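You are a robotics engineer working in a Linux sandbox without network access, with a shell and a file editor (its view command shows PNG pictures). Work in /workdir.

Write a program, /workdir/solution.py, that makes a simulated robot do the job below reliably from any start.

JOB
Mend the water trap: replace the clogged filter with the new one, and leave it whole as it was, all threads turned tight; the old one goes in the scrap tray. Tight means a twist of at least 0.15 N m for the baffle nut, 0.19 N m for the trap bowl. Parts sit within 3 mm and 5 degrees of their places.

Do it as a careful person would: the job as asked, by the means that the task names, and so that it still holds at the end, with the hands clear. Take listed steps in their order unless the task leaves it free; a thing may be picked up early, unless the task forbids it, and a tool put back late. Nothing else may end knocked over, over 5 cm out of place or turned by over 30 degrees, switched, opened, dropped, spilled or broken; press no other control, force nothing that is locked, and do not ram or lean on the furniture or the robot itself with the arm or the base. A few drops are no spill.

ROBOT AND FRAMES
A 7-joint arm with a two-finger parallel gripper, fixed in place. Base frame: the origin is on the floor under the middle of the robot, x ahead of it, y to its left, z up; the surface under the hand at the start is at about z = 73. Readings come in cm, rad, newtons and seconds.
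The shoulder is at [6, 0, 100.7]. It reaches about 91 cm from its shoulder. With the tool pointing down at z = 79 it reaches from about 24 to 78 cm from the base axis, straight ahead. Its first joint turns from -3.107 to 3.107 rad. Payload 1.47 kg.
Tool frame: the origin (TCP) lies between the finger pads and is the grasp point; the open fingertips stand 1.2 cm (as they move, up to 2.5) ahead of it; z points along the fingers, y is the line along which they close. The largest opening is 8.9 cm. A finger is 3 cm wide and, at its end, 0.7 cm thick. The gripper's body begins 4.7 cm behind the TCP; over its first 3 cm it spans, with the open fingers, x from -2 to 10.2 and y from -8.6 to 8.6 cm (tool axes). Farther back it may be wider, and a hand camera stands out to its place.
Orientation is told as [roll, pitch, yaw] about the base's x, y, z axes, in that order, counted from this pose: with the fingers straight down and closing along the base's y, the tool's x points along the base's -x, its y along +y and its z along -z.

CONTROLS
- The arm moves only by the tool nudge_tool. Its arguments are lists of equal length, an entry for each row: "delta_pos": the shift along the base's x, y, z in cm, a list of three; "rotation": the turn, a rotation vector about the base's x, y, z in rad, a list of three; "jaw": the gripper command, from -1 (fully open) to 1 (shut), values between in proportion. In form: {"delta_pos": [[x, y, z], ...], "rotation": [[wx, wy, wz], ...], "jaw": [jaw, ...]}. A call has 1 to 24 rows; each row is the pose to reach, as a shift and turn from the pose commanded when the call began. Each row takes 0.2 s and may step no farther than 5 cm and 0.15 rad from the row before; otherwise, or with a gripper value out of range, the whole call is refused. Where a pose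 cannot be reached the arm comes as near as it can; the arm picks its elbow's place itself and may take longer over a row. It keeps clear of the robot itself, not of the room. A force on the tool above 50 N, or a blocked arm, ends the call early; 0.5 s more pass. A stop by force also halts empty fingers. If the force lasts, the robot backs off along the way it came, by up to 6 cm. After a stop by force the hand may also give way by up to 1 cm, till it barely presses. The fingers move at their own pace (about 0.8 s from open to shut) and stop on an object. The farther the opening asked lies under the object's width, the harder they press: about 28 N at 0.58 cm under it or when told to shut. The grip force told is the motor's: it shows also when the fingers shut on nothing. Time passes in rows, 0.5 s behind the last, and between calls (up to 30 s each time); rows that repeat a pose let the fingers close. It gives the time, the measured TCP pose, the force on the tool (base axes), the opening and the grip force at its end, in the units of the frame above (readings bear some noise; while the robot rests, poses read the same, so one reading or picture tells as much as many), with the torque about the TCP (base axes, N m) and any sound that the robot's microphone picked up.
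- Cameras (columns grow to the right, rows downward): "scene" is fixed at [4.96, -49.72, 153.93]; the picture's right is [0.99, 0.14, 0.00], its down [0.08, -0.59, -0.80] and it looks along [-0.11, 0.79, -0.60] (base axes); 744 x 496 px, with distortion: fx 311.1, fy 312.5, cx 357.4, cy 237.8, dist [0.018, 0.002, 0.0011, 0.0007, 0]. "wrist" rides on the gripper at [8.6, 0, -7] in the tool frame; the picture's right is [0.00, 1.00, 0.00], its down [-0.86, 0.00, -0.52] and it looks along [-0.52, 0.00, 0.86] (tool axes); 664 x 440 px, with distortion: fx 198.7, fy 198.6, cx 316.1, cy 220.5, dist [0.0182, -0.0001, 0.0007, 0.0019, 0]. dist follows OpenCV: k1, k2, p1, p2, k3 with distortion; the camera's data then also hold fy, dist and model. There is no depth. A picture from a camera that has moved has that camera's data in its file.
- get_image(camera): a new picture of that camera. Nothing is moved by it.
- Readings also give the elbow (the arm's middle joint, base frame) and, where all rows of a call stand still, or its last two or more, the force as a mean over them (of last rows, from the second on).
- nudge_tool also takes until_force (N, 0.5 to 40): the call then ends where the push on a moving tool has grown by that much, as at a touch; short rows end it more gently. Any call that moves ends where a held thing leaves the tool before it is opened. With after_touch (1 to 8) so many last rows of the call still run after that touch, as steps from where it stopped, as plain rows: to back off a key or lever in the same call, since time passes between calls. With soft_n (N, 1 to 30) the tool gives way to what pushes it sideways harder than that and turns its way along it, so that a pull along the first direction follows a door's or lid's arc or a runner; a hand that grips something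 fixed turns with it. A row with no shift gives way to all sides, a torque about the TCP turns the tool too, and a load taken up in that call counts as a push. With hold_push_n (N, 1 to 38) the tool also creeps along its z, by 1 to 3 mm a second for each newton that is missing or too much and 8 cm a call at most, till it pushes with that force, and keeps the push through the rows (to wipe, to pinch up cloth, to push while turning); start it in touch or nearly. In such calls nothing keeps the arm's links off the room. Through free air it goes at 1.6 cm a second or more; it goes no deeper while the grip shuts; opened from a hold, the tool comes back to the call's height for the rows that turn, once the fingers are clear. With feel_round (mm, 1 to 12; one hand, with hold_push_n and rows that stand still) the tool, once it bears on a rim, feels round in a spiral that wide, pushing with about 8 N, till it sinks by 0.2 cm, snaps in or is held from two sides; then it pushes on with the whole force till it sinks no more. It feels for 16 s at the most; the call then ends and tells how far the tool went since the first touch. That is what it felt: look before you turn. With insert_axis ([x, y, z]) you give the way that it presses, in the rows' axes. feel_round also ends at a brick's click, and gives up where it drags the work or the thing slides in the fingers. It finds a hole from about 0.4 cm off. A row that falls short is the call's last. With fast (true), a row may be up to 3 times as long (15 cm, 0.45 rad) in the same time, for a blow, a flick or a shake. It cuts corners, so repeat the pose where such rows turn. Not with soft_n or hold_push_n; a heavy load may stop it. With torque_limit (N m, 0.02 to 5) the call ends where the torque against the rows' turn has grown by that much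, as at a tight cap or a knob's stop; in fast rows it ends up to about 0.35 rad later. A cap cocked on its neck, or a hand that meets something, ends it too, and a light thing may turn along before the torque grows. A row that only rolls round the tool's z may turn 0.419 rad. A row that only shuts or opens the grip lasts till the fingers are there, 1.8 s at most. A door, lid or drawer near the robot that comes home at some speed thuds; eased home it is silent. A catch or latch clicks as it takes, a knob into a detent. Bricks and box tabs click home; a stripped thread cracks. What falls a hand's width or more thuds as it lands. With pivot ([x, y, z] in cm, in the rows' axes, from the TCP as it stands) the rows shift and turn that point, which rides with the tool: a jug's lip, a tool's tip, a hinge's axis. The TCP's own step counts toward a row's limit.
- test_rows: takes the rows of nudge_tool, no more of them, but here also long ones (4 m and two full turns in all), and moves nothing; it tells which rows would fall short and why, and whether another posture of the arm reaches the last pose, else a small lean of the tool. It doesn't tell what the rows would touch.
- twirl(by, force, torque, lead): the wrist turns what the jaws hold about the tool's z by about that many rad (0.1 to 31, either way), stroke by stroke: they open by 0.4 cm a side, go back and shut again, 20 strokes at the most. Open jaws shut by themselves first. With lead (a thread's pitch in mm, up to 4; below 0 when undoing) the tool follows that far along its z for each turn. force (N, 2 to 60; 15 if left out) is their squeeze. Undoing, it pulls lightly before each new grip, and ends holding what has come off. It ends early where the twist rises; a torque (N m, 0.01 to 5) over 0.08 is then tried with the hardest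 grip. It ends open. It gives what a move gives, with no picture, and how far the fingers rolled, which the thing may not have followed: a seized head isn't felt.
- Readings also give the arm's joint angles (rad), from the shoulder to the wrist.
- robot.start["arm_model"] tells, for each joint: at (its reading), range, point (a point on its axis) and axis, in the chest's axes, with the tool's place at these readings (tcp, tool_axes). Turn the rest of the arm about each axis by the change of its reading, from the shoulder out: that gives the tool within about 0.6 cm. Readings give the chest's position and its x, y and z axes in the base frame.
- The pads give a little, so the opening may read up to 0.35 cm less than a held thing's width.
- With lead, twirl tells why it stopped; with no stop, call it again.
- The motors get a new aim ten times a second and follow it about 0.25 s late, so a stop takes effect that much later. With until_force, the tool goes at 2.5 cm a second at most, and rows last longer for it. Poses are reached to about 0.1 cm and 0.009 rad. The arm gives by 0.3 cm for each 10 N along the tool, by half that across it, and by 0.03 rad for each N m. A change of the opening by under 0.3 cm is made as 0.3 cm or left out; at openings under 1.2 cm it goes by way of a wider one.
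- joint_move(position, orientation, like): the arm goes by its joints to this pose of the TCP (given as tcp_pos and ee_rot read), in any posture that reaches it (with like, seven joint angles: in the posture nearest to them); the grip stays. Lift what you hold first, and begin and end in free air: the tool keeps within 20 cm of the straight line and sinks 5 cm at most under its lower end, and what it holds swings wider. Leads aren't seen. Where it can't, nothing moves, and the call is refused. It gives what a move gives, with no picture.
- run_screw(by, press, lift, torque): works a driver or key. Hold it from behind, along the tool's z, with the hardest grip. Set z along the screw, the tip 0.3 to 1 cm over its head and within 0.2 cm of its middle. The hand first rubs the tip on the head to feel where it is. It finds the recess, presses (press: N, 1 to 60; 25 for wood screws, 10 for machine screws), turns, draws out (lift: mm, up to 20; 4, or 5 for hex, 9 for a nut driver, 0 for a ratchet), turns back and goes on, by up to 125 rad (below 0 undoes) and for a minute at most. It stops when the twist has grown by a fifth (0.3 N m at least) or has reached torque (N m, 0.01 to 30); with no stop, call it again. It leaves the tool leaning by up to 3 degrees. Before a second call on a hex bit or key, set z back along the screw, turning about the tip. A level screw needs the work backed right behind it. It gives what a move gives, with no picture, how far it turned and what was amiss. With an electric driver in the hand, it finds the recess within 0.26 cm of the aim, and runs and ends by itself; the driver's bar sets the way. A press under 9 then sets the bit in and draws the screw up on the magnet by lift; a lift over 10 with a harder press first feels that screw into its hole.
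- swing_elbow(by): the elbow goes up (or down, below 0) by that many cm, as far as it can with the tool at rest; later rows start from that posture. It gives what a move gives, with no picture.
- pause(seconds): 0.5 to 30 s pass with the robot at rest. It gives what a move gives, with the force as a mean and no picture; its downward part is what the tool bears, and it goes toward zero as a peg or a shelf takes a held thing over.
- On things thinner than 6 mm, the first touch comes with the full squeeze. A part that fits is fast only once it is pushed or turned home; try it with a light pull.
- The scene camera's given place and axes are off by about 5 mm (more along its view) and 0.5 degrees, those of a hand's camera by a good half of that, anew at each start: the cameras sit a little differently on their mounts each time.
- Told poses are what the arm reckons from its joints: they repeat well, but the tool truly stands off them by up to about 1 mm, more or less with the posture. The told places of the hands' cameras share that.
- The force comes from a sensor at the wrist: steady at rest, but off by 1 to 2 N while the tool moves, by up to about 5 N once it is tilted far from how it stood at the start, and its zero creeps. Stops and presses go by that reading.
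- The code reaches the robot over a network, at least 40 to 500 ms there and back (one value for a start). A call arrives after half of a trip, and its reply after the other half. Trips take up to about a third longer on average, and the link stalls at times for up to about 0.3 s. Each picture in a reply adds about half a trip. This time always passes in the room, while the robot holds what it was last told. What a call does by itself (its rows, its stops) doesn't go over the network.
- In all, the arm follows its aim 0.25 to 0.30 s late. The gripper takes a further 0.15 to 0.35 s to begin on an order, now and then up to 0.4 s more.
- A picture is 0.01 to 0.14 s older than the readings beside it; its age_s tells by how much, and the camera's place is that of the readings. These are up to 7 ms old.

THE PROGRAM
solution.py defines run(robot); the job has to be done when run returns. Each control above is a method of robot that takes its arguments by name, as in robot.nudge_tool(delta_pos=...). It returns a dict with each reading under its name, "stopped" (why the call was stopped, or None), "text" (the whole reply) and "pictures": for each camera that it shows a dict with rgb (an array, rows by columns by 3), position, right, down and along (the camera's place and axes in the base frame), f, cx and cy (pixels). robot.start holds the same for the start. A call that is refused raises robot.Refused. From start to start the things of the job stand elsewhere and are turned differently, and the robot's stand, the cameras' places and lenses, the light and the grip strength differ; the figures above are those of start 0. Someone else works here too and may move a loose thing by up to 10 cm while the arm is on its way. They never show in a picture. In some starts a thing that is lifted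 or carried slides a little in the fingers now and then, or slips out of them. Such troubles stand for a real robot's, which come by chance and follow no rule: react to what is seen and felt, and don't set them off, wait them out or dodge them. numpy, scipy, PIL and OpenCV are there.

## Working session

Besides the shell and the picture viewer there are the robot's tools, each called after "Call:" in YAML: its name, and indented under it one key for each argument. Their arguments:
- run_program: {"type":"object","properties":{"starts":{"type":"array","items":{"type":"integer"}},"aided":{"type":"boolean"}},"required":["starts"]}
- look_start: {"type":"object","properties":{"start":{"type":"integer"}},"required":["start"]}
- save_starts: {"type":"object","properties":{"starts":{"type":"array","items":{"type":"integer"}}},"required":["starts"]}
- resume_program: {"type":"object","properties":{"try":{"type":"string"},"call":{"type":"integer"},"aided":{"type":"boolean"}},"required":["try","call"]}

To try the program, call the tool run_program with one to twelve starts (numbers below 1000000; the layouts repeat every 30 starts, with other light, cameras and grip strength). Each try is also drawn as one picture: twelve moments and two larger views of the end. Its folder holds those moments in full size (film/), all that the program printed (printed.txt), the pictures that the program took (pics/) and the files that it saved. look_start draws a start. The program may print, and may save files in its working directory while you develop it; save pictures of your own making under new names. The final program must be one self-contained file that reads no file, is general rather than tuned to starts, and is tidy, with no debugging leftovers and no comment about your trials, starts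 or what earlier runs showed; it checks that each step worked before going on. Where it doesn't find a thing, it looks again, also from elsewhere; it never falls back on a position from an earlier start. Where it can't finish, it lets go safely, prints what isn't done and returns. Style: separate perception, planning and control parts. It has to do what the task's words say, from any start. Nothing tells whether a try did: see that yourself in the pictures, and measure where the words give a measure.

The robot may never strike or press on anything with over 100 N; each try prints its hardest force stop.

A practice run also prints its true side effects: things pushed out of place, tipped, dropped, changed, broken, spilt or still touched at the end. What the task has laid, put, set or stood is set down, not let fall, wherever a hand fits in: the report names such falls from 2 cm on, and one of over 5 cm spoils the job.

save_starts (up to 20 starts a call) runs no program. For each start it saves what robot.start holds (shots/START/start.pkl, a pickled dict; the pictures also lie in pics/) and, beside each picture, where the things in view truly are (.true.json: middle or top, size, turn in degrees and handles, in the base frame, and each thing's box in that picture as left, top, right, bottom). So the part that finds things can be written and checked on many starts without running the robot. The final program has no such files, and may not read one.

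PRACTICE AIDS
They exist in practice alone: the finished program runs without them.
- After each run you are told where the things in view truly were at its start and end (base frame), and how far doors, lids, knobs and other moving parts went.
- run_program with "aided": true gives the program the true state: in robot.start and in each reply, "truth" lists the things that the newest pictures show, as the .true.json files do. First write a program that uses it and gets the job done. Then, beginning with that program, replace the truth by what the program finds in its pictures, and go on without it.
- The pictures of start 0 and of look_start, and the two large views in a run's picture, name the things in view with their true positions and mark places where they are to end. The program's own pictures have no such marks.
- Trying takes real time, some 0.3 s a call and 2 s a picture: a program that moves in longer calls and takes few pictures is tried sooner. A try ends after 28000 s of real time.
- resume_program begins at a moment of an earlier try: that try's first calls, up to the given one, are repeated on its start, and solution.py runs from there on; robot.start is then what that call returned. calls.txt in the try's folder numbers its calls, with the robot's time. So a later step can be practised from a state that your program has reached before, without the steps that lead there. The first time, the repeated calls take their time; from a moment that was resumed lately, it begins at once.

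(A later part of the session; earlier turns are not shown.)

```bash
cd /workdir && diff -u dev/src_v2/c_plan.py src/c_plan.py; diff -u dev/src_v2/d_ctrl.py src/d_ctrl.py; diff -u dev/src_v2/e_job.py src/e_job.py; diff -u dev/src_v2/b_percep.py src/b_percep.py; diff -u dev/src_v2/a_head.py src/a_head.py
```

```text
--- dev/src_v2/c_plan.py	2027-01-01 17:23:30.905365101 +0000
+++ src/c_plan.py	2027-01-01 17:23:30.922247043 +0000
@@ -76,6 +76,11 @@
         hand = Hand(np.zeros(3), yaw, self.tilt + lean)
         return hand.shifted(centre - hand.world(self.centre))
 
+    def swung(self, angle):
+        """The hold after the part has turned by so much about the finger pads."""
+        centre = PAD * UP + Rotation.from_euler("y", angle).apply(self.centre - PAD * UP)
+        return replace(self, centre=centre, tilt=self.tilt + angle)
+
     @property
     def is_usual(self):
         """Whether the part is upright in a straight hand, and as deep in the jaws as it should be."""
@@ -392,8 +397,11 @@
         return best_first(rated)
 
     def above_trap(self, hold, yaw):
-        """The held part just clear over the trap, and as near below that as is in reach."""
-        high = hold.hand_for(resting(hold.part, self.trap, self.top_of_trap() + 1.8).centre, yaw)
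+        """A straight hand with its part clear over the trap, and as near below that as is in reach."""
+        clear = resting(hold.part, self.trap, self.top_of_trap() + 1.8)
+        high = replace(hold, tilt=0.0).hand_for(clear.centre, yaw)
+        if self.reachable(high.shifted(3 * UP)):
+            high = high.shifted(1.8 * UP)   # room for the part to slide in the fingers
         aside = high
         while not self.reachable(aside):
             aside = self.drawn_in(aside, 0.1)
--- dev/src_v2/d_ctrl.py	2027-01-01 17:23:30.905385201 +0000
+++ src/d_ctrl.py	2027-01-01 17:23:30.922419153 +0000
@@ -129,15 +129,23 @@
         return self.view(self.robot.get_image(camera="wrist"), self.hold)
 
     def has_slid(self):
-        """Look whether a tall part has slid down in the fingers; if so, allow for it from now on."""
-        part, pose = self.hold.part, self.hold.pose(self.hand)
-        if part not in (GUARD, BOWL):
+        """Look whether a tall part has slid or swung in the fingers; if so, allow for it from now on."""
+        old, hand = self.hold, self.hand
+        if old.part not in (GUARD, BOWL):
             return False
         view = self.view(self.robot.get_image(camera="wrist"))
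-        seen = fit(view, part, Pose(pose.centre - 1.5 * pose.axis, pose.axis), 2.0, pose.axis[None])
-        slid = seen.score > 0.8 * SURE and seen.centre[2] < pose.centre[2] - 0.9
-        if slid:
-            self.hold = replace(self.hold, centre=self.hand.local(seen.centre))
-        return slid
 
+        def seen(hold):
+            pose = hold.pose(hand)
+            pose = fit(view, hold.part, Pose(pose.centre - 1.5 * pose.axis, pose.axis), 2.0, pose.axis[None])
+            return pose.score, replace(hold, centre=hand.local(pose.centre))
+
+        slid_score, slid = seen(old)
+        swung_score, swung = max((seen(old.swung(angle)) for angle in (-0.5, -0.4, -0.3, 0.3, 0.4, 0.5)),
+                                 key=lambda pair: pair[0])
+        if swung_score > max(SURE, 1.8 * slid_score):
+            self.hold = swung
+        elif slid_score > 0.8 * SURE and slid.pose(hand).centre[2] < old.pose(hand).centre[2] - 0.9:
+            self.hold = slid
+        return self.hold is not old
 
--- dev/src_v2/e_job.py	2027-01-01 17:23:30.905399741 +0000
+++ src/e_job.py	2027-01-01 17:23:30.922948314 +0000
@@ -309,17 +309,23 @@
         self.sight(part)
 
     def put_aside(self):
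-        """Set the held part down at a place that is seen to be bare. One that fails is struck off."""
+        """Set the held part down at a place that is seen to be bare. One that fails is struck off.
+
+        If no place looks bare, the part itself is in the picture, and the last one is tried by feel.
+        """
         arm, bench = self.arm, self.bench
         self.untwist()
-        for _ in range(self.TRIES):
+        for left in reversed(range(self.TRIES)):
             xy = bench.free_spot(50 if arm.hold.tilt else 62)
             bare, bench.bare = bench.bare, np.minimum(bench.bare, distance(xy))
             way = self.first_in_reach(bench.placings(arm.hold, xy))
-            if way and is_bare(self.look_from(way[0].shifted(10 * UP)), xy, arm.hold.part.radius + 1.5):
+            if not way:
+                continue
+            if is_bare(self.look_from(way[0].shifted(10 * UP)), xy, arm.hold.part.radius + 1.5) or not left:
                 self.put_down(*way)
                 bench.bare = bare
                 return
+            arm.has_slid()
         raise Trouble("there is no free place on the table")
 
     def empty_hand(self):
@@ -487,6 +493,8 @@
             arm.move(low, step=0.5, touch=5)
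         arm.settle(low)
         arm.has_slid()
+        if arm.hold.tilt:
+            raise Trouble(f"the {part.name} is askew in the fingers")
         hand = arm.hold.hand_for(bench.seated(part, part.turns * part.pitch).centre, yaw)
         if part.pitch and not arm.move(hand.shifted(0.9 * UP), step=0.3, touch=4):
             arm.settle(hand.shifted(0.9 * UP))
@@ -502,7 +510,7 @@
     def start_thread(self, part):
         """Press the part lightly onto its thread, turn it one stroke, and try it with a pull."""
         arm = self.arm
-        start = arm.hand
+        start = arm.hold.hand_for(self.bench.seated(part).centre, arm.hand.yaw).at_height(arm.hand.xyz[2])
         for _ in range(3):
             zero = arm.force
             arm.nudge(-0.2 * UP)
```

```bash
cd /workdir && echo >> src/d_ctrl.py && python3 dev/build.py && awk 'length>110' solution.py; python3 -c "import solution" && cat src/a_head.py src/d_ctrl.py
```

```text
"""Mend the water trap: take it apart, swap the filter, and put it together again.

Lengths are in cm, angles in rad, forces in N and twists in N m, all in the base frame.
The file has four parts: what is known of the things, perception, planning and control.
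"""
from contextlib import suppress
from copy import copy
from dataclasses import dataclass, field, replace
from functools import cached_property, partial
from itertools import pairwise, product

import cv2
import numpy as np
from scipy.ndimage import distance_transform_edt
from scipy.optimize import least_squares
from scipy.spatial import cKDTree
from scipy.spatial.transform import Rotation

# ======================================================================================
# The things of the job
# ======================================================================================

TABLE = 73.0
UP = np.array([0.0, 0.0, 1.0])
QUARTER = np.pi / 2


@dataclass(frozen=True)
class Part:
    """A round part. Heights count from its foot, along its axis."""
    name: str
    profile: tuple   # (radius, height) of the circles that span its body
    rings: tuple     # (radius, height, side) of further edges; side 0 shows from both ends
    colours: tuple
    height: float
    seat: float      # height of its foot over the table when it is fitted
    grasp: float     # height of the TCP over its foot when it is held
    width: float     # what the jaws close on
    pitch: float = 0.0
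    turns: float = 0.0
    twist: float = 0.0   # the twist to turn it to, with a margin over what counts as tight
    droop: float = 0.0   # how far its top points down when it lies on its side
    ends: tuple = (1,)   # (1, -1) if it can stand on its top and looks different then
    reversible: bool = False
    brass: tuple = ()    # (radius, height) of circles on which it is brass-coloured

    @property
    def radius(self):
        return max(r for r, _ in self.profile)


GUARD = Part("bowl guard", ((2.8, 0.0), (2.8, 7.2)),
             ((2.8, 7.2, 1), (2.5, 7.2, 1), (2.8, 0.0, -1), (2.5, 0.0, -1)),
             ("blue",), height=7.2, seat=4.4, grasp=6.0, width=5.6)
BOWL = Part("trap bowl", ((2.4, 0.0), (2.4, 6.8), (2.1, 7.6), (1.4, 8.2)),
            ((2.2, 0.5, 0), (0.5, 8.25, 1), (0.5, 9.1, 1), (0.3, 9.6, 1)),
            ("glass", "grime", "black"), height=9.6, seat=5.0, grasp=5.6, width=4.8,
            pitch=0.2, turns=3.0, twist=0.28, brass=((0.25, 8.7), (0.25, 9.0)))
NUT = Part("baffle nut", ((1.6, 0.0), (1.6, 0.25), (1.25, 1.5)), ((0.28, 1.5, 1),),
           ("black",), height=1.5, seat=9.6, grasp=2.95, width=2.4,
           pitch=0.1, turns=5.0, twist=0.21, droop=0.27, ends=(1, -1))
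NEW_FILTER = Part("new filter", ((1.3, 0.0), (1.3, 3.4)),
                  ((1.3, 3.4, 1), (0.6, 3.4, 1), (1.3, 0.0, -1), (0.6, 0.0, -1)),
                  ("white", "brass"), height=3.4, seat=6.2, grasp=3.9, width=2.6,
                  reversible=True, brass=((1.25, 0.9), (1.25, 1.7), (1.25, 2.5)))
OLD_FILTER = replace(NEW_FILTER, name="clogged filter", colours=("black", "glass", "grime", "rust"), brass=())

SLOTS = 6   # in the guard's wall
# The bare trap as blocks (depth, width, height): cradle, rails, ports, body, collar and stem.
TRAP_BLOCKS = ((10.2, 9.6, 1.0), (8.4, 7.2, 2.0), (1.4, 10.4, 3.4), (5.8, 5.8, 4.4), (4.0, 4.0, 6.0),
               (1.0, 1.0, 8.0), (1.0, 1.0, 10.1))
TRAY_SIZE = (10.0, 8.0, 2.2)
TRAY_FLOOR = 0.4
LEAFLET_SIZE = (42.0, 13.5, 26.5)   # width, how far its top leans back, height


@dataclass
class Pose:
    """Where a round part is: its middle and the way from its foot to its top."""
    centre: np.ndarray
    axis: np.ndarray = field(default_factory=UP.copy)
    score: float = 0.0
    spin: float = 0.0   # of the guard: the way that one of its slots faces

    @property
    def quarters(self):
        """0 if it is upright, 1 if it lies on its side and 2 if it stands on its top."""
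        return round(np.arccos(np.clip(self.axis[2], -1, 1)) / QUARTER)


def unit(vector):
    return vector / np.linalg.norm(vector, axis=-1, keepdims=True)


def heading(angle):
    return np.array([np.cos(angle), np.sin(angle), 0.0])


def direction(vector):
    return np.arctan2(vector[1], vector[0])


def wrapped(angle, period=2 * np.pi):
    return (angle + period / 2) % period - period / 2


def circles(part, pose, spec, count):
    """Points on the part's circles (radius, height, ...), as an array [circle, point, xyz]."""
    first = unit(np.cross(pose.axis, [1.0, 0.0, 0.0] if abs(pose.axis[2]) > 0.7 else UP))
    angles = np.linspace(0, 2 * np.pi, count, endpoint=False)[:, None]
    round_ = np.cos(angles) * first + np.sin(angles) * np.cross(pose.axis, first)
    return np.array([pose.centre + (h - part.height / 2) * pose.axis + r * round_
                     for r, h, *_ in spec]).reshape(-1, count, 3)


def skin(part, pose, margin=0.0):
    """Points all over a part, or so far out from its sides."""
    radii, heights = np.transpose(part.profile + ((0.0, part.height + 1e-3),))
    levels = np.linspace(0, part.height, 9)
    radii = np.maximum(np.interp(levels, heights, radii) + margin, 0.0)
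    return circles(part, pose, zip(radii, levels), 24).reshape(-1, 3)


def resting(part, xy, floor=TABLE, axis=UP):
    """The pose of a part that stands or lies on a floor."""
    depth = max(r * np.hypot(*axis[:2]) + (part.height / 2 - h) * axis[2] for r, h in part.profile)
    return Pose(np.array([xy[0], xy[1], floor + depth]), axis)


@dataclass
class Board:
    """Where a thing with straight edges stands: a point on the table and its turn."""
    xy: np.ndarray
    yaw: float
    score: float = 0.0

    def world(self, local):
        return Rotation.from_euler("z", self.yaw).apply(local) + [*self.xy, TABLE]

    def local(self, xy):
        return (xy - self.xy) @ Rotation.from_euler("z", self.yaw).as_matrix()[:2, :2]

    def covers(self, size, xy, margin=0.0):
        return np.all(np.abs(self.local(xy)) < np.divide(size[:2], 2) + margin, axis=-1)

    def rim(self, size):
        """Points round the top of a block of this size."""
        ring = np.array([heading(angle) for angle in np.arange(0, 2 * np.pi, 0.06)])
        return self.world((ring / np.abs(ring).max(1, keepdims=True) / 2 + UP) * size)


# ======================================================================================
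# Control
# ======================================================================================

STILL = (np.zeros(3), np.zeros(3))   # a row that neither shifts nor turns


class Arm:
    """Moves the hand, keeps its readings, and notices a blocked move or a lost part."""

    def __init__(self, robot):
        self.robot = robot
        self.camera = Camera()
        self.hand = Hand(np.zeros(3), 0.0)
        self.asked = FULL_OPENING
        self.hold = None
        self.heard = ""
        self.note(robot.start)

    def note(self, reply):
        _, pitch, yaw = reply["ee_rot"]
        yaw = self.hand.yaw + wrapped(yaw - self.hand.yaw)
        self.hand = Hand(np.array(reply["tcp_pos"], float), yaw, -pitch)
        self.rotation = Rotation.from_euler("xyz", reply["ee_rot"])
        self.folded_over = reply["joint angles"][3] < 0.3 or reply["joint angles"][5] < 0
        self.opening = reply["opening"]
        self.force = np.array(reply.get("mean force", reply["ft_force"]), float)
        self.twist = reply["moment"][2]
        self.stopped = reply["stopped"] or ""
        self.heard += "".join(line for line in reply["text"].splitlines() if line.startswith("heard"))

    def order(self, rows):
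        return {"delta_pos": [np.asarray(shift, float).tolist() for shift, _ in rows],
                "rotation": [np.asarray(turn, float).tolist() for _, turn in rows],
                "jaw": [float(np.clip(1 - 2 * self.asked / FULL_OPENING, -1, 1))] * len(rows)}

    def row(self, hand, share=1.0):
        """The row that leads to a pose and takes out this share of the hand's sideways lean."""
        lean = Rotation.from_rotvec(share * (self.hand.rotation * self.rotation.inv()).as_rotvec())
        turn = (hand.rotation * self.hand.rotation.inv() * lean).as_rotvec()
        if turn[2] * (hand.yaw - self.hand.yaw) < -1:   # more than half a turn
            turn -= 2 * np.pi * unit(turn)
        return hand.xyz - self.hand.xyz, turn

    def can_follow(self, corners):
        """Ask the robot whether its joints allow the straight ways through these poses."""
        legs = zip([self.hand] + corners, corners)
        rows = [self.row(start.toward(end, share)) for start, end in legs
                for share in np.linspace(0, 1, 2 + int(abs(end.yaw - start.yaw) / 0.6))[1:]]
        return "would fall short" not in self.robot.test_rows(**self.order(rows))

    def send(self, rows, **limits):
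        """Run rows of (shift, turn) with the present jaw order. True if a limit ended them."""
        self.note(self.robot.nudge_tool(**self.order(rows), **limits))
        if self.hold and ("left the tool" in self.stopped or self.opening < 0.4 * self.hold.part.width):
            part, self.hold = self.hold.part, None
            raise Trouble(f"the {part.name} slipped out of the fingers")
        if "blocked" in self.stopped or ("passed its limit" in self.stopped and "until_force" not in limits):
            raise Trouble("the hand met something")
        return bool(self.stopped)

    def move(self, goal, step=3.0, touch=None):
        """Go straight to a pose; with touch, only until so much force is met. True if it was."""
        while True:
            start = self.hand
            turn = np.hypot(goal.yaw - start.yaw, goal.tilt - start.tilt)
            count = int(max(np.linalg.norm(goal.xyz - start.xyz) / step, turn / 0.12)) + 1
            shares = [(i + 1) / count for i in range(count)]
            if not touch:
                shares.insert(-1, 1 - 0.25 / count)
            rows = [self.row(start.toward(goal, share), share) for share in shares[:24]]
            touched = self.send(rows, **({"until_force": touch} if touch else {}))
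            if touched or len(shares) <= 24 or self.hand.apart(start.toward(goal, shares[23])) > 2:
                return touched

    def gets_to(self, goal):
        """Go straight to a pose, feeling the way if it is down. False if the joints fall well short."""
        touch = 12 if goal.xyz[2] < self.hand.xyz[2] - 1 else None
        if goal.apart(self.hand) > 0.3 and self.move(goal, touch=touch):
            self.nudge(UP)
            raise Trouble("the hand met something")
        return goal.apart(self.hand) < 3

    def settle(self, goal):
        """Go to a pose in free air, and take out what the joints fall short by."""
        for _ in range(3):
            if np.linalg.norm(goal.xyz - self.hand.xyz) < 0.06 and abs(goal.yaw - self.hand.yaw) < 0.02:
                break
            self.move(goal)
        if np.linalg.norm(goal.xyz - self.hand.xyz) > 0.4:
            raise Trouble("the hand cannot get there")

    def nudge(self, shift):
        self.send([(shift, np.zeros(3))] * 3)

    def bob(self, *rises, **limits):
        """Aim at these heights over the present one. Against a firm thing the arm acts as a spring."""
        self.send([(rise * UP, np.zeros(3)) for rise in rises], **limits)

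    def roll(self, angle, rise, step, then=None, **limits):
        """Turn about the upright and rise as a thread does; then, if asked, shift and hold still."""
        count = int(abs(angle) / step) + 1
        rows = [(rise * (i + 1) / count * UP, angle * (i + 1) / count * UP) for i in range(count)]
        if then is not None:
            rows += [((rise + then) * UP, angle * UP)] * 4
        return self.send(rows, **limits)

    def jaws(self, opening):
        self.hold = None
        self.asked = opening
        self.send([STILL] * 2)

    def rest(self, seconds=0.5):
        self.note(self.robot.pause(seconds=seconds))

    def unfold(self, goal, bearing):
        """Go by the joints to a pose, in the posture that leaves the last joint its full travel."""
        like = np.array([bearing, 0.0, 0.0, 1.8, 0.0, 1.3, bearing - goal.yaw - np.pi])
        reply = self.robot.joint_move(position=goal.xyz.tolist(), orientation=[0.0, 0.0, float(goal.yaw)],
                                      like=like.tolist())
        self.hand = goal
        self.note(reply)

    def view(self, reply, hold=None):
        return View(reply["pictures"]["wrist"], self.camera, hand_blocks(self.hand, self.opening, hold))

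    def look(self):
        return self.view(self.robot.get_image(camera="wrist"), self.hold)

    def has_slid(self):
        """Look whether a tall part has slid or swung in the fingers; if so, allow for it from now on."""
        old, hand = self.hold, self.hand
        if old.part not in (GUARD, BOWL):
            return False
        view = self.view(self.robot.get_image(camera="wrist"))

        def seen(hold):
            pose = hold.pose(hand)
            pose = fit(view, hold.part, Pose(pose.centre - 1.5 * pose.axis, pose.axis), 2.0, pose.axis[None])
            return pose.score, replace(hold, centre=hand.local(pose.centre))

        slid_score, slid = seen(old)
        swung_score, swung = max((seen(old.swung(angle)) for angle in (-0.5, -0.4, -0.3, 0.3, 0.4, 0.5)),
                                 key=lambda pair: pair[0])
        if swung_score > max(SURE, 1.8 * slid_score):
            self.hold = swung
        elif slid_score > 0.8 * SURE and slid.pose(hand).centre[2] < old.pose(hand).centre[2] - 0.9:
            self.hold = slid
        return self.hold is not old
```

```bash
cd /workdir && cat src/e_job.py
```

```text
class Repair:
    """The steps of the job. Each looks or feels whether it worked before the next begins."""

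    TRIES = 5

    def __init__(self, robot):
        self.arm = Arm(robot)
        start = robot.start
        self.bench = Bench(np.add(start["chest position"], start["arm_model"]["point"][1]))
        self.first_views = [View(start["pictures"]["scene"], Camera()), self.arm.view(start)]
        self.as_found = {}    # how each part was seen to sit before it was taken off
        self.fallen = set()   # the parts that came to rest without being set down
        self.bumps = []       # the poses that the hand could not get down to

    def steps(self):
        yield "find the trap, the tray and the new filter", self.survey
        for part in (GUARD, BOWL, NUT):
            yield f"take off the {part.name}", partial(self.persist, self.park, part)
        yield "put the clogged filter in the scrap tray", partial(self.persist, self.scrap, OLD_FILTER)
        for part in (NEW_FILTER, NUT, BOWL, GUARD):
            yield f"fit the {part.name}", partial(self.persist, self.refit, part)
        yield "check the scrap tray", partial(self.persist, self.scrap, OLD_FILTER)

    def persist(self, step, part):
        """Do a step with a part; if it goes wrong, free the hand, find the part and begin again."""
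        for attempt in range(self.TRIES):
            try:
                if attempt or part not in self.bench.poses:
                    self.recover(part)
                return step(part)
            except (Trouble, self.arm.robot.Refused) as trouble:
                print(f"trouble: {trouble}")
        raise Trouble(f"giving up on the {part.name}")

    def recover(self, part):
        arm, bench = self.arm, self.bench
        if arm.hold:
            return self.empty_hand()
        near = arm.hand.xyz
        arm.jaws(open_for(part))
        arm.rest(2.0)
        self.rise()
        bench.forget(part)
        if self.is_on_trap(part, self.sight_on_trap(part)):
            return bench.mark_fitted(part)
        self.fallen.add(part)
        self.find(part, [self.look_from(bench.lookout(near, TABLE + 22))])
        for other in bench.neighbours(part, 20.0):
            self.travel(bench.lookout(bench.poses[other].centre, TRAVEL))
            self.sight(other)

    # ---- getting about ----

    def over_trap(self, turn=QUARTER, z=TRAVEL):
        """The hand over the trap, turned by so much from having its camera toward the robot."""
        return Hand(np.array([*self.bench.trap, z]), self.bench.bearing(self.bench.trap) - turn)

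    def way_to(self, goal):
        return self.bench.way(self.arm.hand, goal, self.arm.opening, self.arm.hold)

    def travel(self, goal):
        """Go to a pose by a clear way; where the arm falls short, plan anew from there."""
        for attempt in range(3):
            if attempt or not goal.tilt:
                self.untwist()
            if all(map(self.arm.gets_to, self.way_to(goal))):
                return
        raise Trouble("the arm cannot get there")

    def untwist(self):
        """If the elbow or the wrist has folded over, take the arm back to its usual posture."""
        arm = self.arm
        if arm.folded_over:
            home = self.bench.home(arm.hand.xyz[1])
            self.rise()
            arm.move(replace(arm.hand, xyz=home.xyz))
            arm.unfold(home, self.bench.bearing(home.xyz))

    def first_in_reach(self, ways):
        """The first of these ways whose pose of the hand the joints can get to from here, or None."""
        return next((way for way in ways[:30]
                     if self.arm.can_follow(self.way_to(way[0].shifted(8 * UP)) + [way[0]])), None)

    def rise(self):
        """Draw the empty hand straight up, clear of what it was round."""
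        hand = self.arm.hand
        goal = hand.at_least(TRAVEL if self.bench.reachable(hand.at_least(TRAVEL)) else TRAVEL - 2)
        if goal.xyz[2] > hand.xyz[2] + 0.2:
            self.arm.move(goal)

    # ---- finding things ----

    def look_from(self, hand):
        self.travel(hand)
        return self.arm.look()

    def looks(self, views):
        """The views at hand and then, one by one, views that between them show the whole table."""
        yield views
        for shift, turn in (((-20, 0), 0.4), ((-6, 0), 2.9), ((-18, 24), 0.4), ((-22, -24), 0.4),
                            ((0, 16), 2.2), ((-34, 0), 0.4)):
            yield [self.look_from(self.bench.lookout(self.bench.trap + shift, TABLE + 29, turn))]

    def survey(self):
        arm, bench = self.arm, self.bench
        guess = search(self.first_views, GUARD, bench.seats())
        for y in ([guess.centre[1]] if guess else []) + [12.0, -15.0, 35.0]:
            home = bench.home(y)
            bearing = bench.bearing(home.xyz)
            arm.unfold(home, bearing)
            views = [arm.look()]
            arm.move(Hand(home.xyz + [10, 0, -3], home.yaw + 0.1, 0.15))
            views.append(arm.look())
            bench.leaflet = find_leaflet(views)
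            guard = search(views, GUARD, bench.seats())
            if guard and guard.score > SURE and self.measure_trap(guard.centre[:2], views):
                break
            arm.move(bench.drawn_in(arm.hand, 8).at_height(TABLE + 22))
        else:
            raise Trouble("the trap is nowhere to be seen")
        bench.leaflet = find_leaflet(views[:2]) or find_leaflet(views)
        bench.bare = bare_table(views)
        self.find_tray(views[:2])
        self.find(NEW_FILTER, views)

    def measure_trap(self, xy, views):
        """Look at the guard closely with three turns of the hand. True if it is the real one."""
        bench = self.bench
        bench.cradle = Board(xy, 0.0)
        bench.mark_fitted(GUARD)
        bench.mark_fitted(BOWL)
        for turn in (0.6, 0.6 + STROKE / 2, 0.6 + STROKE):
            views.append(self.look_from(bench.drawn_in(self.over_trap(turn), 2.5)))
        guard = calibrate(views[-3:], GUARD, bench.seated(GUARD))
        if guard.score < SURE:
            self.arm.camera.mount[:] = 0
            return False
        bench.cradle = find_cradle(views, guard.centre[:2])
        for part in (GUARD, BOWL, NUT, OLD_FILTER):
            bench.mark_fitted(part)
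        return True

    def find_tray(self, views):
        for views in self.looks(views):
            tray = find_tray(views)
            if tray:
                self.bench.tray = tray
                return
        raise Trouble("the scrap tray is nowhere to be seen")

    def find(self, part, views):
        """Search for a loose part, and look closely from two sides at whatever seems to be it."""
        bench = self.bench
        bench.forget(part)
        floors, screens = bench.floors(part), bench.screens(part)
        for views in self.looks(views):
            for _ in range(2):
                hint = search([view.without(screens) for view in views], part, floors)
                if not hint or hint.score < 0.6 * SURE:
                    break
                self.rise()
                xy = hint.centre[:2]
                close = [self.look_from(bench.lookout(xy, TRAVEL, turn)).without(screens)
                         for turn in (0.9, 2.4)]
                pose = search(close, part, np.where(distance(xy) < 7, floors, np.nan))
                if pose and pose.score > SURE:
                    bench.poses[part] = pose
                    return
                floors[distance(xy) < 3] = np.nan
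            self.rise()
        raise Trouble(f"the {part.name} is nowhere to be seen")

    def keep_track(self, view):
        """Find again the loose parts that a view shows to have left their places. True if none has."""
        gone = [part for part in self.bench.loose if has_left(view, part, self.bench.poses[part])]
        for part in gone:
            self.find(part, [view])
        return not gone

    def sight(self, part):
        """Measure a loose part anew, from elsewhere if need be. True if all is about as it was."""
        bench = self.bench
        view, old = self.arm.look(), bench.poses[part]
        xy, clear = old.centre[:2], view.without(bench.screens(part), before=old.centre)
        bench.poses[part] = pose = identify([clear], part, postures(part, xy, bench.floor(xy)), old)
        if pose.score < 0.5 * SURE or not alike(part, pose, old):
            self.find(part, [view])
        return self.keep_track(view) and alike(part, bench.poses[part], old)

    def sight_on_trap(self, part):
        """The pose on the trap's axis that best explains a view from above."""
        view = self.look_from(self.over_trap())
        self.keep_track(view)
        pose = fit(view, part, self.bench.seated(part, 0.2), 0.5, UP[None])
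        return replace(pose, spin=slots(view, pose, GUARD.height / 2)[1]) if part is GUARD else pose

    def is_on_trap(self, part, pose):
        return pose.score > (0.6 * self.as_found[part].score if part in self.as_found else SURE)

    # ---- taking and setting down ----

    def descend(self, hand):
        """Bring the open fingers down round a part. A touch at the very end is no harm."""
        arm = self.arm
        if not arm.move(hand, step=0.5, touch=6):
            arm.settle(hand)
        elif arm.hand.xyz[2] < hand.xyz[2] + 0.6:
            arm.nudge(0.2 * UP)
        else:
            raise Trouble("the fingers met something on the way down")

    def close_on(self, part):
        self.arm.jaws(0.0)
        if not part.width - 0.4 < self.arm.opening < 2 * part.radius + 0.4:
            raise Trouble(f"the jaws did not close on the {part.name}")

    def get(self, part):
        """Have the part upright in a straight hand, wherever and however it rests."""
        if part in self.bench.fitted:
            return self.take_off(part)
        for _ in range(self.TRIES + 1):
            self.make_room(part)
            self.pick_up(part)
            if self.arm.hold.is_usual:
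                return
            self.put_aside()
        raise Trouble(f"the {part.name} does not stand up")

    def way_to_take(self, part):
        """The best way (hand, hold) to take a loose part, or None."""
        self.untwist()
        return self.first_in_reach([way for way in self.bench.grasps(part)
                                    if all(way[0].apart(bump) > 2.5 for bump in self.bumps)])

    def make_room(self, part):
        """If the hand has no room to take a part, move its neighbours away, or else draw it out."""
        for other in self.bench.neighbours(part, 13.0):
            if not self.way_to_take(part) and self.way_to_take(other):
                self.persist(self.move_away, other)
        for _ in range(3):
            if self.way_to_take(part):
                return
            self.draw_out(part)

    def draw_out(self, part):
        """Press the shut fingertips lightly on a part, and roll or slide it out of its corner."""
        arm = self.arm
        arm.jaws(0.0)
        way = self.first_in_reach(self.bench.drags(part))
        if not way:
            raise Trouble(f"the {part.name} is out of the hand's reach")
        hand, shift = way
        self.travel(hand.shifted(3 * UP))
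        if arm.move(hand.shifted(-0.6 * UP), step=0.15, touch=2):
            arm.send([(share * shift, np.zeros(3)) for share in np.linspace(0, 1, 16)], hold_push_n=4)
        self.rise()
        arm.jaws(open_for(part))
        self.find(part, [arm.look()])

    def move_away(self, part):
        self.pick_up(part)
        self.put_aside()

    def approach(self, hand, hold):
        """Come down round a loose part by stages, measuring it at each. False if anything has moved."""
        part, lean = hold.part, hand.tilt - hold.tilt
        top = top_of(part, self.bench.poses[part])
        for z in (max(top + 4.4, TABLE + BOWL.height + 1.4), top + 1.4):
            self.travel(fingers_over(hand, self.arm.opening, z))
            if not self.sight(part):
                return False
            hand = self.bench.aim(hold, self.bench.poses[part], hand.yaw, lean)
        self.travel(fingers_over(hand, self.arm.opening, z))
        self.descend(hand)
        return True

    def pick_up(self, part):
        arm = self.arm
        arm.jaws(open_for(part))
        for _ in range(self.TRIES):
            way = self.way_to_take(part)
            if not way:
                raise Trouble(f"there is no room to take the {part.name}")
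            try:
                if self.approach(*way):
                    break
            except Trouble:
                self.bumps.append(way[0])
                raise
        else:
            raise Trouble(f"the {part.name} does not stay put")
        self.close_on(part)
        pose = self.bench.poses.pop(part)
        arm.hold = Hold(part, arm.hand.local(pose.centre) * [1, 0, 1], way[1].tilt, pose.spin - arm.hand.yaw)

    def put_down(self, hand, pose):
        """Lower the held part to a pose until it bears, let go, and see how it rests."""
        arm, bench = self.arm, self.bench
        part = arm.hold.part
        slack = top_of(part, pose) - hand.xyz[2] + fingertip(arm.opening) + 0.8   # the most it can slide
        self.travel(hand.shifted((slack + 1.5) * UP))
        touched = arm.move(hand.shifted(-1.2 * UP), step=0.3, touch=3)
        if not touched or arm.hand.xyz[2] > hand.xyz[2] + slack:
            raise Trouble(f"the {part.name} did not come to rest where it should")
        arm.jaws(open_for(part))
        bench.poses[part] = pose
        self.fallen.discard(part)
        arm.move(fingers_over(hand, arm.opening, top_of(part, pose) + 4))
        self.sight(part)

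    def put_aside(self):
        """Set the held part down at a place that is seen to be bare. One that fails is struck off.

        If no place looks bare, the part itself is in the picture, and the last one is tried by feel.
        """
        arm, bench = self.arm, self.bench
        self.untwist()
        for left in reversed(range(self.TRIES)):
            xy = bench.free_spot(50 if arm.hold.tilt else 62)
            bare, bench.bare = bench.bare, np.minimum(bench.bare, distance(xy))
            way = self.first_in_reach(bench.placings(arm.hold, xy))
            if not way:
                continue
            if is_bare(self.look_from(way[0].shifted(10 * UP)), xy, arm.hold.part.radius + 1.5) or not left:
                self.put_down(*way)
                bench.bare = bare
                return
            arm.has_slid()
        raise Trouble("there is no free place on the table")

    def empty_hand(self):
        if np.linalg.norm(self.arm.hold.pose(self.arm.hand).centre[:2] - self.bench.trap) < 1.5:
            self.lift_off()
        self.put_aside()

    def park(self, part):
        if part in self.bench.fitted:
            self.take_off(part)
            self.put_aside()

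    def scrap(self, part):
        """Set the part down in the tray, unless it has been set down there already."""
        bench = self.bench
        if part not in bench.fitted and self.scrapped(part):
            if part not in self.fallen or not self.way_to_take(part):
                return
        self.get(part)
        for _ in range(self.TRIES):
            was = bench.tray.xy
            above = bench.lookout(was, TABLE + 15)
            self.find_tray([self.look_from(above.shifted(4 * heading(above.yaw)))])
            if np.linalg.norm(bench.tray.xy - was) < 2:
                break
        way = self.first_in_reach(bench.placings(self.arm.hold, bench.tray.xy))
        if not way:
            raise Trouble("there is no room for the hand at the scrap tray")
        self.put_down(*way)
        if not self.scrapped(part):
            raise Trouble(f"the {part.name} is not in the tray")

    def scrapped(self, part):
        """Look whether the part is in the tray."""
        bench = self.bench
        self.find_tray([self.look_from(bench.lookout(bench.poses[part].centre, TABLE + 17))])
        self.sight(part)
        return bench.tray.covers(TRAY_SIZE, bench.poses[part].centre[:2], -0.8)

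    # ---- taking the trap apart ----

    def take_off(self, part):
        arm, bench = self.arm, self.bench
        pose = self.sight_on_trap(part)
        raised = max(pose.centre[2] - self.as_found.setdefault(part, pose).centre[2], 0.0)
        if part is GUARD:
            self.unsnap()
            raised = 0.2
        hand = self.over_trap(0.6 + STROKE if part.pitch else QUARTER, TABLE + part.seat + part.grasp)
        self.grip_on_trap(part, hand.shifted(raised * UP))
        if part.pitch:
            self.unscrew(part, hand)
        bench.forget(part)
        arm.hold = replace(usual_hold(part), spin=pose.spin - arm.hand.yaw)
        self.lift_off()

    def grip_on_trap(self, part, hand):
        self.arm.jaws(open_for(part))
        self.travel(hand.at_height(TRAVEL))
        self.arm.settle(hand.at_height(TRAVEL - 1))
        self.descend(hand)
        self.close_on(part)

    def regrip(self, part, hand):
        """Let go of a part on the trap, bring the hand back to a pose, and take hold again.

        Gives the twist that the empty hand read.
        """
        arm = self.arm
        arm.jaws(open_for(part))
        arm.roll(hand.yaw - arm.hand.yaw, 0.0, 0.4)
        arm.move(hand)
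        zero = arm.twist
        self.close_on(part)
        return zero

    def unsnap(self):
        """Pull the guard out of its catch, and set it back loosely for a straight hold.

        With the wrist leaning toward the robot, the shoulder has strength to spare for the pull.
        """
        hold = usual_hold(GUARD, tilt=-0.5)
        self.grip_on_trap(GUARD, hold.hand_for(self.bench.seated(GUARD).centre, self.over_trap(np.pi).yaw))
        self.arm.bob(*np.linspace(0.25, 2.5, 10), 2.5, 2.5, 2.0, 1.5, 1.0, 0.5, until_force=32)
        self.arm.jaws(open_for(GUARD))
        self.rise()

    def held_by_thread(self, zero):
        """After a slight pull: if it met no force, pull a little farther to be sure. Then ease off."""
        for pulled in (0.35, 0.8):
            if self.arm.force[2] - zero[2] < -2.5:
                self.arm.nudge(-pulled * UP)
                return True
            if pulled < 0.8:
                self.arm.nudge(0.45 * UP)
        return False

    def unscrew(self, part, hand):
        arm = self.arm
        lead = STROKE * part.pitch / (2 * np.pi)
        for stroke in range(int((part.turns + 3) * 2 * np.pi / STROKE)):
            if stroke:
                self.regrip(part, hand.shifted(min(stroke * lead, part.turns * part.pitch) * UP))
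            zero = arm.force
            arm.roll(STROKE, lead, 0.3, then=0.35)
            if not self.held_by_thread(zero):
                return
        raise Trouble(f"the {part.name} does not come off its thread")

    def lift_off(self):
        """Draw the held part up off the trap, working it loose wherever it snaps in or binds."""
        arm = self.arm
        part, zero = arm.hold.part, arm.force
        for _ in range(8):
            high, low = self.bench.above_trap(arm.hold, arm.hand.yaw)
            if arm.move(arm.hand.at_least(low.xyz[2]), step=0.5, touch=4):
                if not self.work_loose(zero, 38 if part is GUARD else 15):
                    break
            elif not arm.has_slid():
                return self.travel(high) if high is low else arm.move(high, step=1.5)
        arm.hold = None
        raise Trouble(f"the {part.name} does not come off")

    def work_loose(self, zero, most):
        """Pull harder by steps, up to a force, giving way sideways. True once the part follows."""
        arm = self.arm
        z = arm.hand.xyz[2]
        for step in range(1, 12):
            arm.nudge(np.clip(0.015 * (arm.force - zero) * [1, 1, 0], -0.15, 0.15) + 0.25 * UP)
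            pull = zero[2] - arm.force[2]
            if pull < 3 and arm.hand.xyz[2] > z + 0.4:
                return True
            if pull > most:
                break
        arm.nudge((z - arm.hand.xyz[2] + 0.25 * step) * -UP)
        return False

    # ---- putting it together ----

    def refit(self, part):
        arm, bench = self.arm, self.bench
        self.get(part)
        self.lower_onto_trap(part)
        if part.pitch:
            self.start_thread(part)
        bench.mark_fitted(part)
        if part.pitch:
            self.screw_tight(part)
        arm.jaws(open_for(part))
        self.rise()
        if part is GUARD:
            self.snap_home()
        pose, was = self.sight_on_trap(part), self.as_found.get(part, bench.seated(part))
        if not self.is_on_trap(part, pose) or pose.centre[2] > was.centre[2] + 0.45:
            raise Trouble(f"the {part.name} does not sit as it should")

    def lower_onto_trap(self, part):
        arm, bench = self.arm, self.bench
        yaw = self.over_trap(0.6 if part.pitch else QUARTER).yaw
        if part is GUARD:
            yaw += wrapped(self.as_found[GUARD].spin - arm.hold.spin - yaw, 2 * np.pi / SLOTS)
        high, low = bench.above_trap(arm.hold, yaw)
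        self.travel(high)
        if high is not low:
            arm.move(low, step=0.5, touch=5)
        arm.settle(low)
        arm.has_slid()
        if arm.hold.tilt:
            raise Trouble(f"the {part.name} is askew in the fingers")
        hand = arm.hold.hand_for(bench.seated(part, part.turns * part.pitch).centre, yaw)
        if part.pitch and not arm.move(hand.shifted(0.9 * UP), step=0.3, touch=4):
            arm.settle(hand.shifted(0.9 * UP))
        for attempt in range(3):
            if attempt:
                arm.send([STILL] * 4, hold_push_n=8, feel_round=4, insert_axis=[0, 0, -1])
            goal = arm.hand if attempt else hand
            arm.move(goal.at_height(hand.xyz[2] - 0.8), step=0.2 if part.pitch else 0.3, touch=4)
            if arm.hand.xyz[2] < hand.xyz[2] + 1.4:
                return
        raise Trouble(f"the {part.name} does not go onto the trap")

    def start_thread(self, part):
        """Press the part lightly onto its thread, turn it one stroke, and try it with a pull."""
        arm = self.arm
        start = arm.hold.hand_for(self.bench.seated(part).centre, arm.hand.yaw).at_height(arm.hand.xyz[2])
        for _ in range(3):
            zero = arm.force
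            arm.nudge(-0.2 * UP)
            arm.roll(-STROKE, 0.2 - STROKE * part.pitch / (2 * np.pi), 0.13, then=0.35, torque_limit=0.16)
            if self.held_by_thread(zero):
                return
            arm.settle(start.shifted(0.5 * UP))
            arm.move(start.shifted(-0.8 * UP), step=0.15, touch=3)
        raise Trouble(f"the {part.name} does not take its thread")

    def screw_tight(self, part):
        """Turn the part home. After a false stop, take it farther round, as it may be held by corners."""
        arm, misses = self.arm, 0
        lead = STROKE * part.pitch / (2 * np.pi)
        for stroke in range(1, int((part.turns + 3) * 2 * np.pi / STROKE)):
            hand = self.over_trap(0.6 + 0.26 * (misses % 3), TABLE + part.seat + part.grasp)
            zero = self.regrip(part, hand.shifted(max(part.turns * part.pitch - stroke * lead, 0) * UP))
            if not arm.roll(-STROKE, -lead, 0.13, torque_limit=0.16):
                continue
            if not self.tighten(part, zero):
                misses += 1
            elif (stroke + 1) * STROKE < (part.turns - 1) * 2 * np.pi:
                raise Trouble(f"the {part.name} binds before it is home")
            else:
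                return
        raise Trouble(f"the {part.name} does not get tight")

    def tighten(self, part, zero):
        """Turn on by small steps. True once the mean twist over the last two is enough."""
        arm, twists = self.arm, []
        for step in range(20):
            arm.roll(-0.04, 0.0, 0.1, then=0.0)
            twists.append(arm.twist - zero)
            for _ in range(3):
                arm.rest()
                twists.append(arm.twist - zero)
            twist = sum(twists[-8:]) / 8
            if twist > part.twist:
                return True
            if step > 3 and twist < 0.05:
                break
        return False

    def snap_home(self):
        """Press the guard's rim down with the fingertips, briefly and ever harder, until it snaps in."""
        arm = self.arm
        arm.heard = ""
        arm.jaws(GUARD.width - 0.4)
        rim = self.over_trap(z=TABLE + GUARD.seat + GUARD.height + fingertip(arm.opening))
        arm.settle(rim.shifted(1.5 * UP))
        for depth in (1.9, 2.4, 2.9, 2.9, 3.4):
            arm.move(rim.shifted(-0.6 * UP), step=0.15, touch=2)
            arm.bob(*np.linspace(-0.2, -depth, 10), -depth, -depth, -depth / 2, 0.3,
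                    until_force=40, after_touch=2)
            if "snap" in arm.heard or arm.opening > GUARD.width - 0.1:
                break
        arm.jaws(open_for(GUARD))
        self.rise()
        if "snap" not in arm.heard:
            raise Trouble("the guard does not snap in")

    def stand_clear(self):
        """Set down what is still held, if need be just where it is, and take the open hand away."""
        arm = self.arm
        if arm.hold:
            with suppress(Trouble, arm.robot.Refused):
                self.empty_hand()
        if arm.hold:
            arm.move(arm.hand.at_height(TABLE), step=0.3, touch=3)
        arm.jaws(max(arm.opening + 1.5, 7.0))
        self.rise()
        arm.move(self.bench.drawn_in(arm.hand, 10).shifted(5 * UP))


def run(robot):
    repair = Repair(robot)
    steps = list(repair.steps())
    try:
        while steps:
            steps[0][1]()
            print("done:", steps.pop(0)[0])
    except (Trouble, robot.Refused) as trouble:
        print(f"stopped: {trouble}. Not done: " + "; ".join(name for name, _ in steps))
    try:
        repair.stand_clear()
    except (Trouble, robot.Refused) as trouble:
        print(f"could not stand clear: {trouble}")
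```

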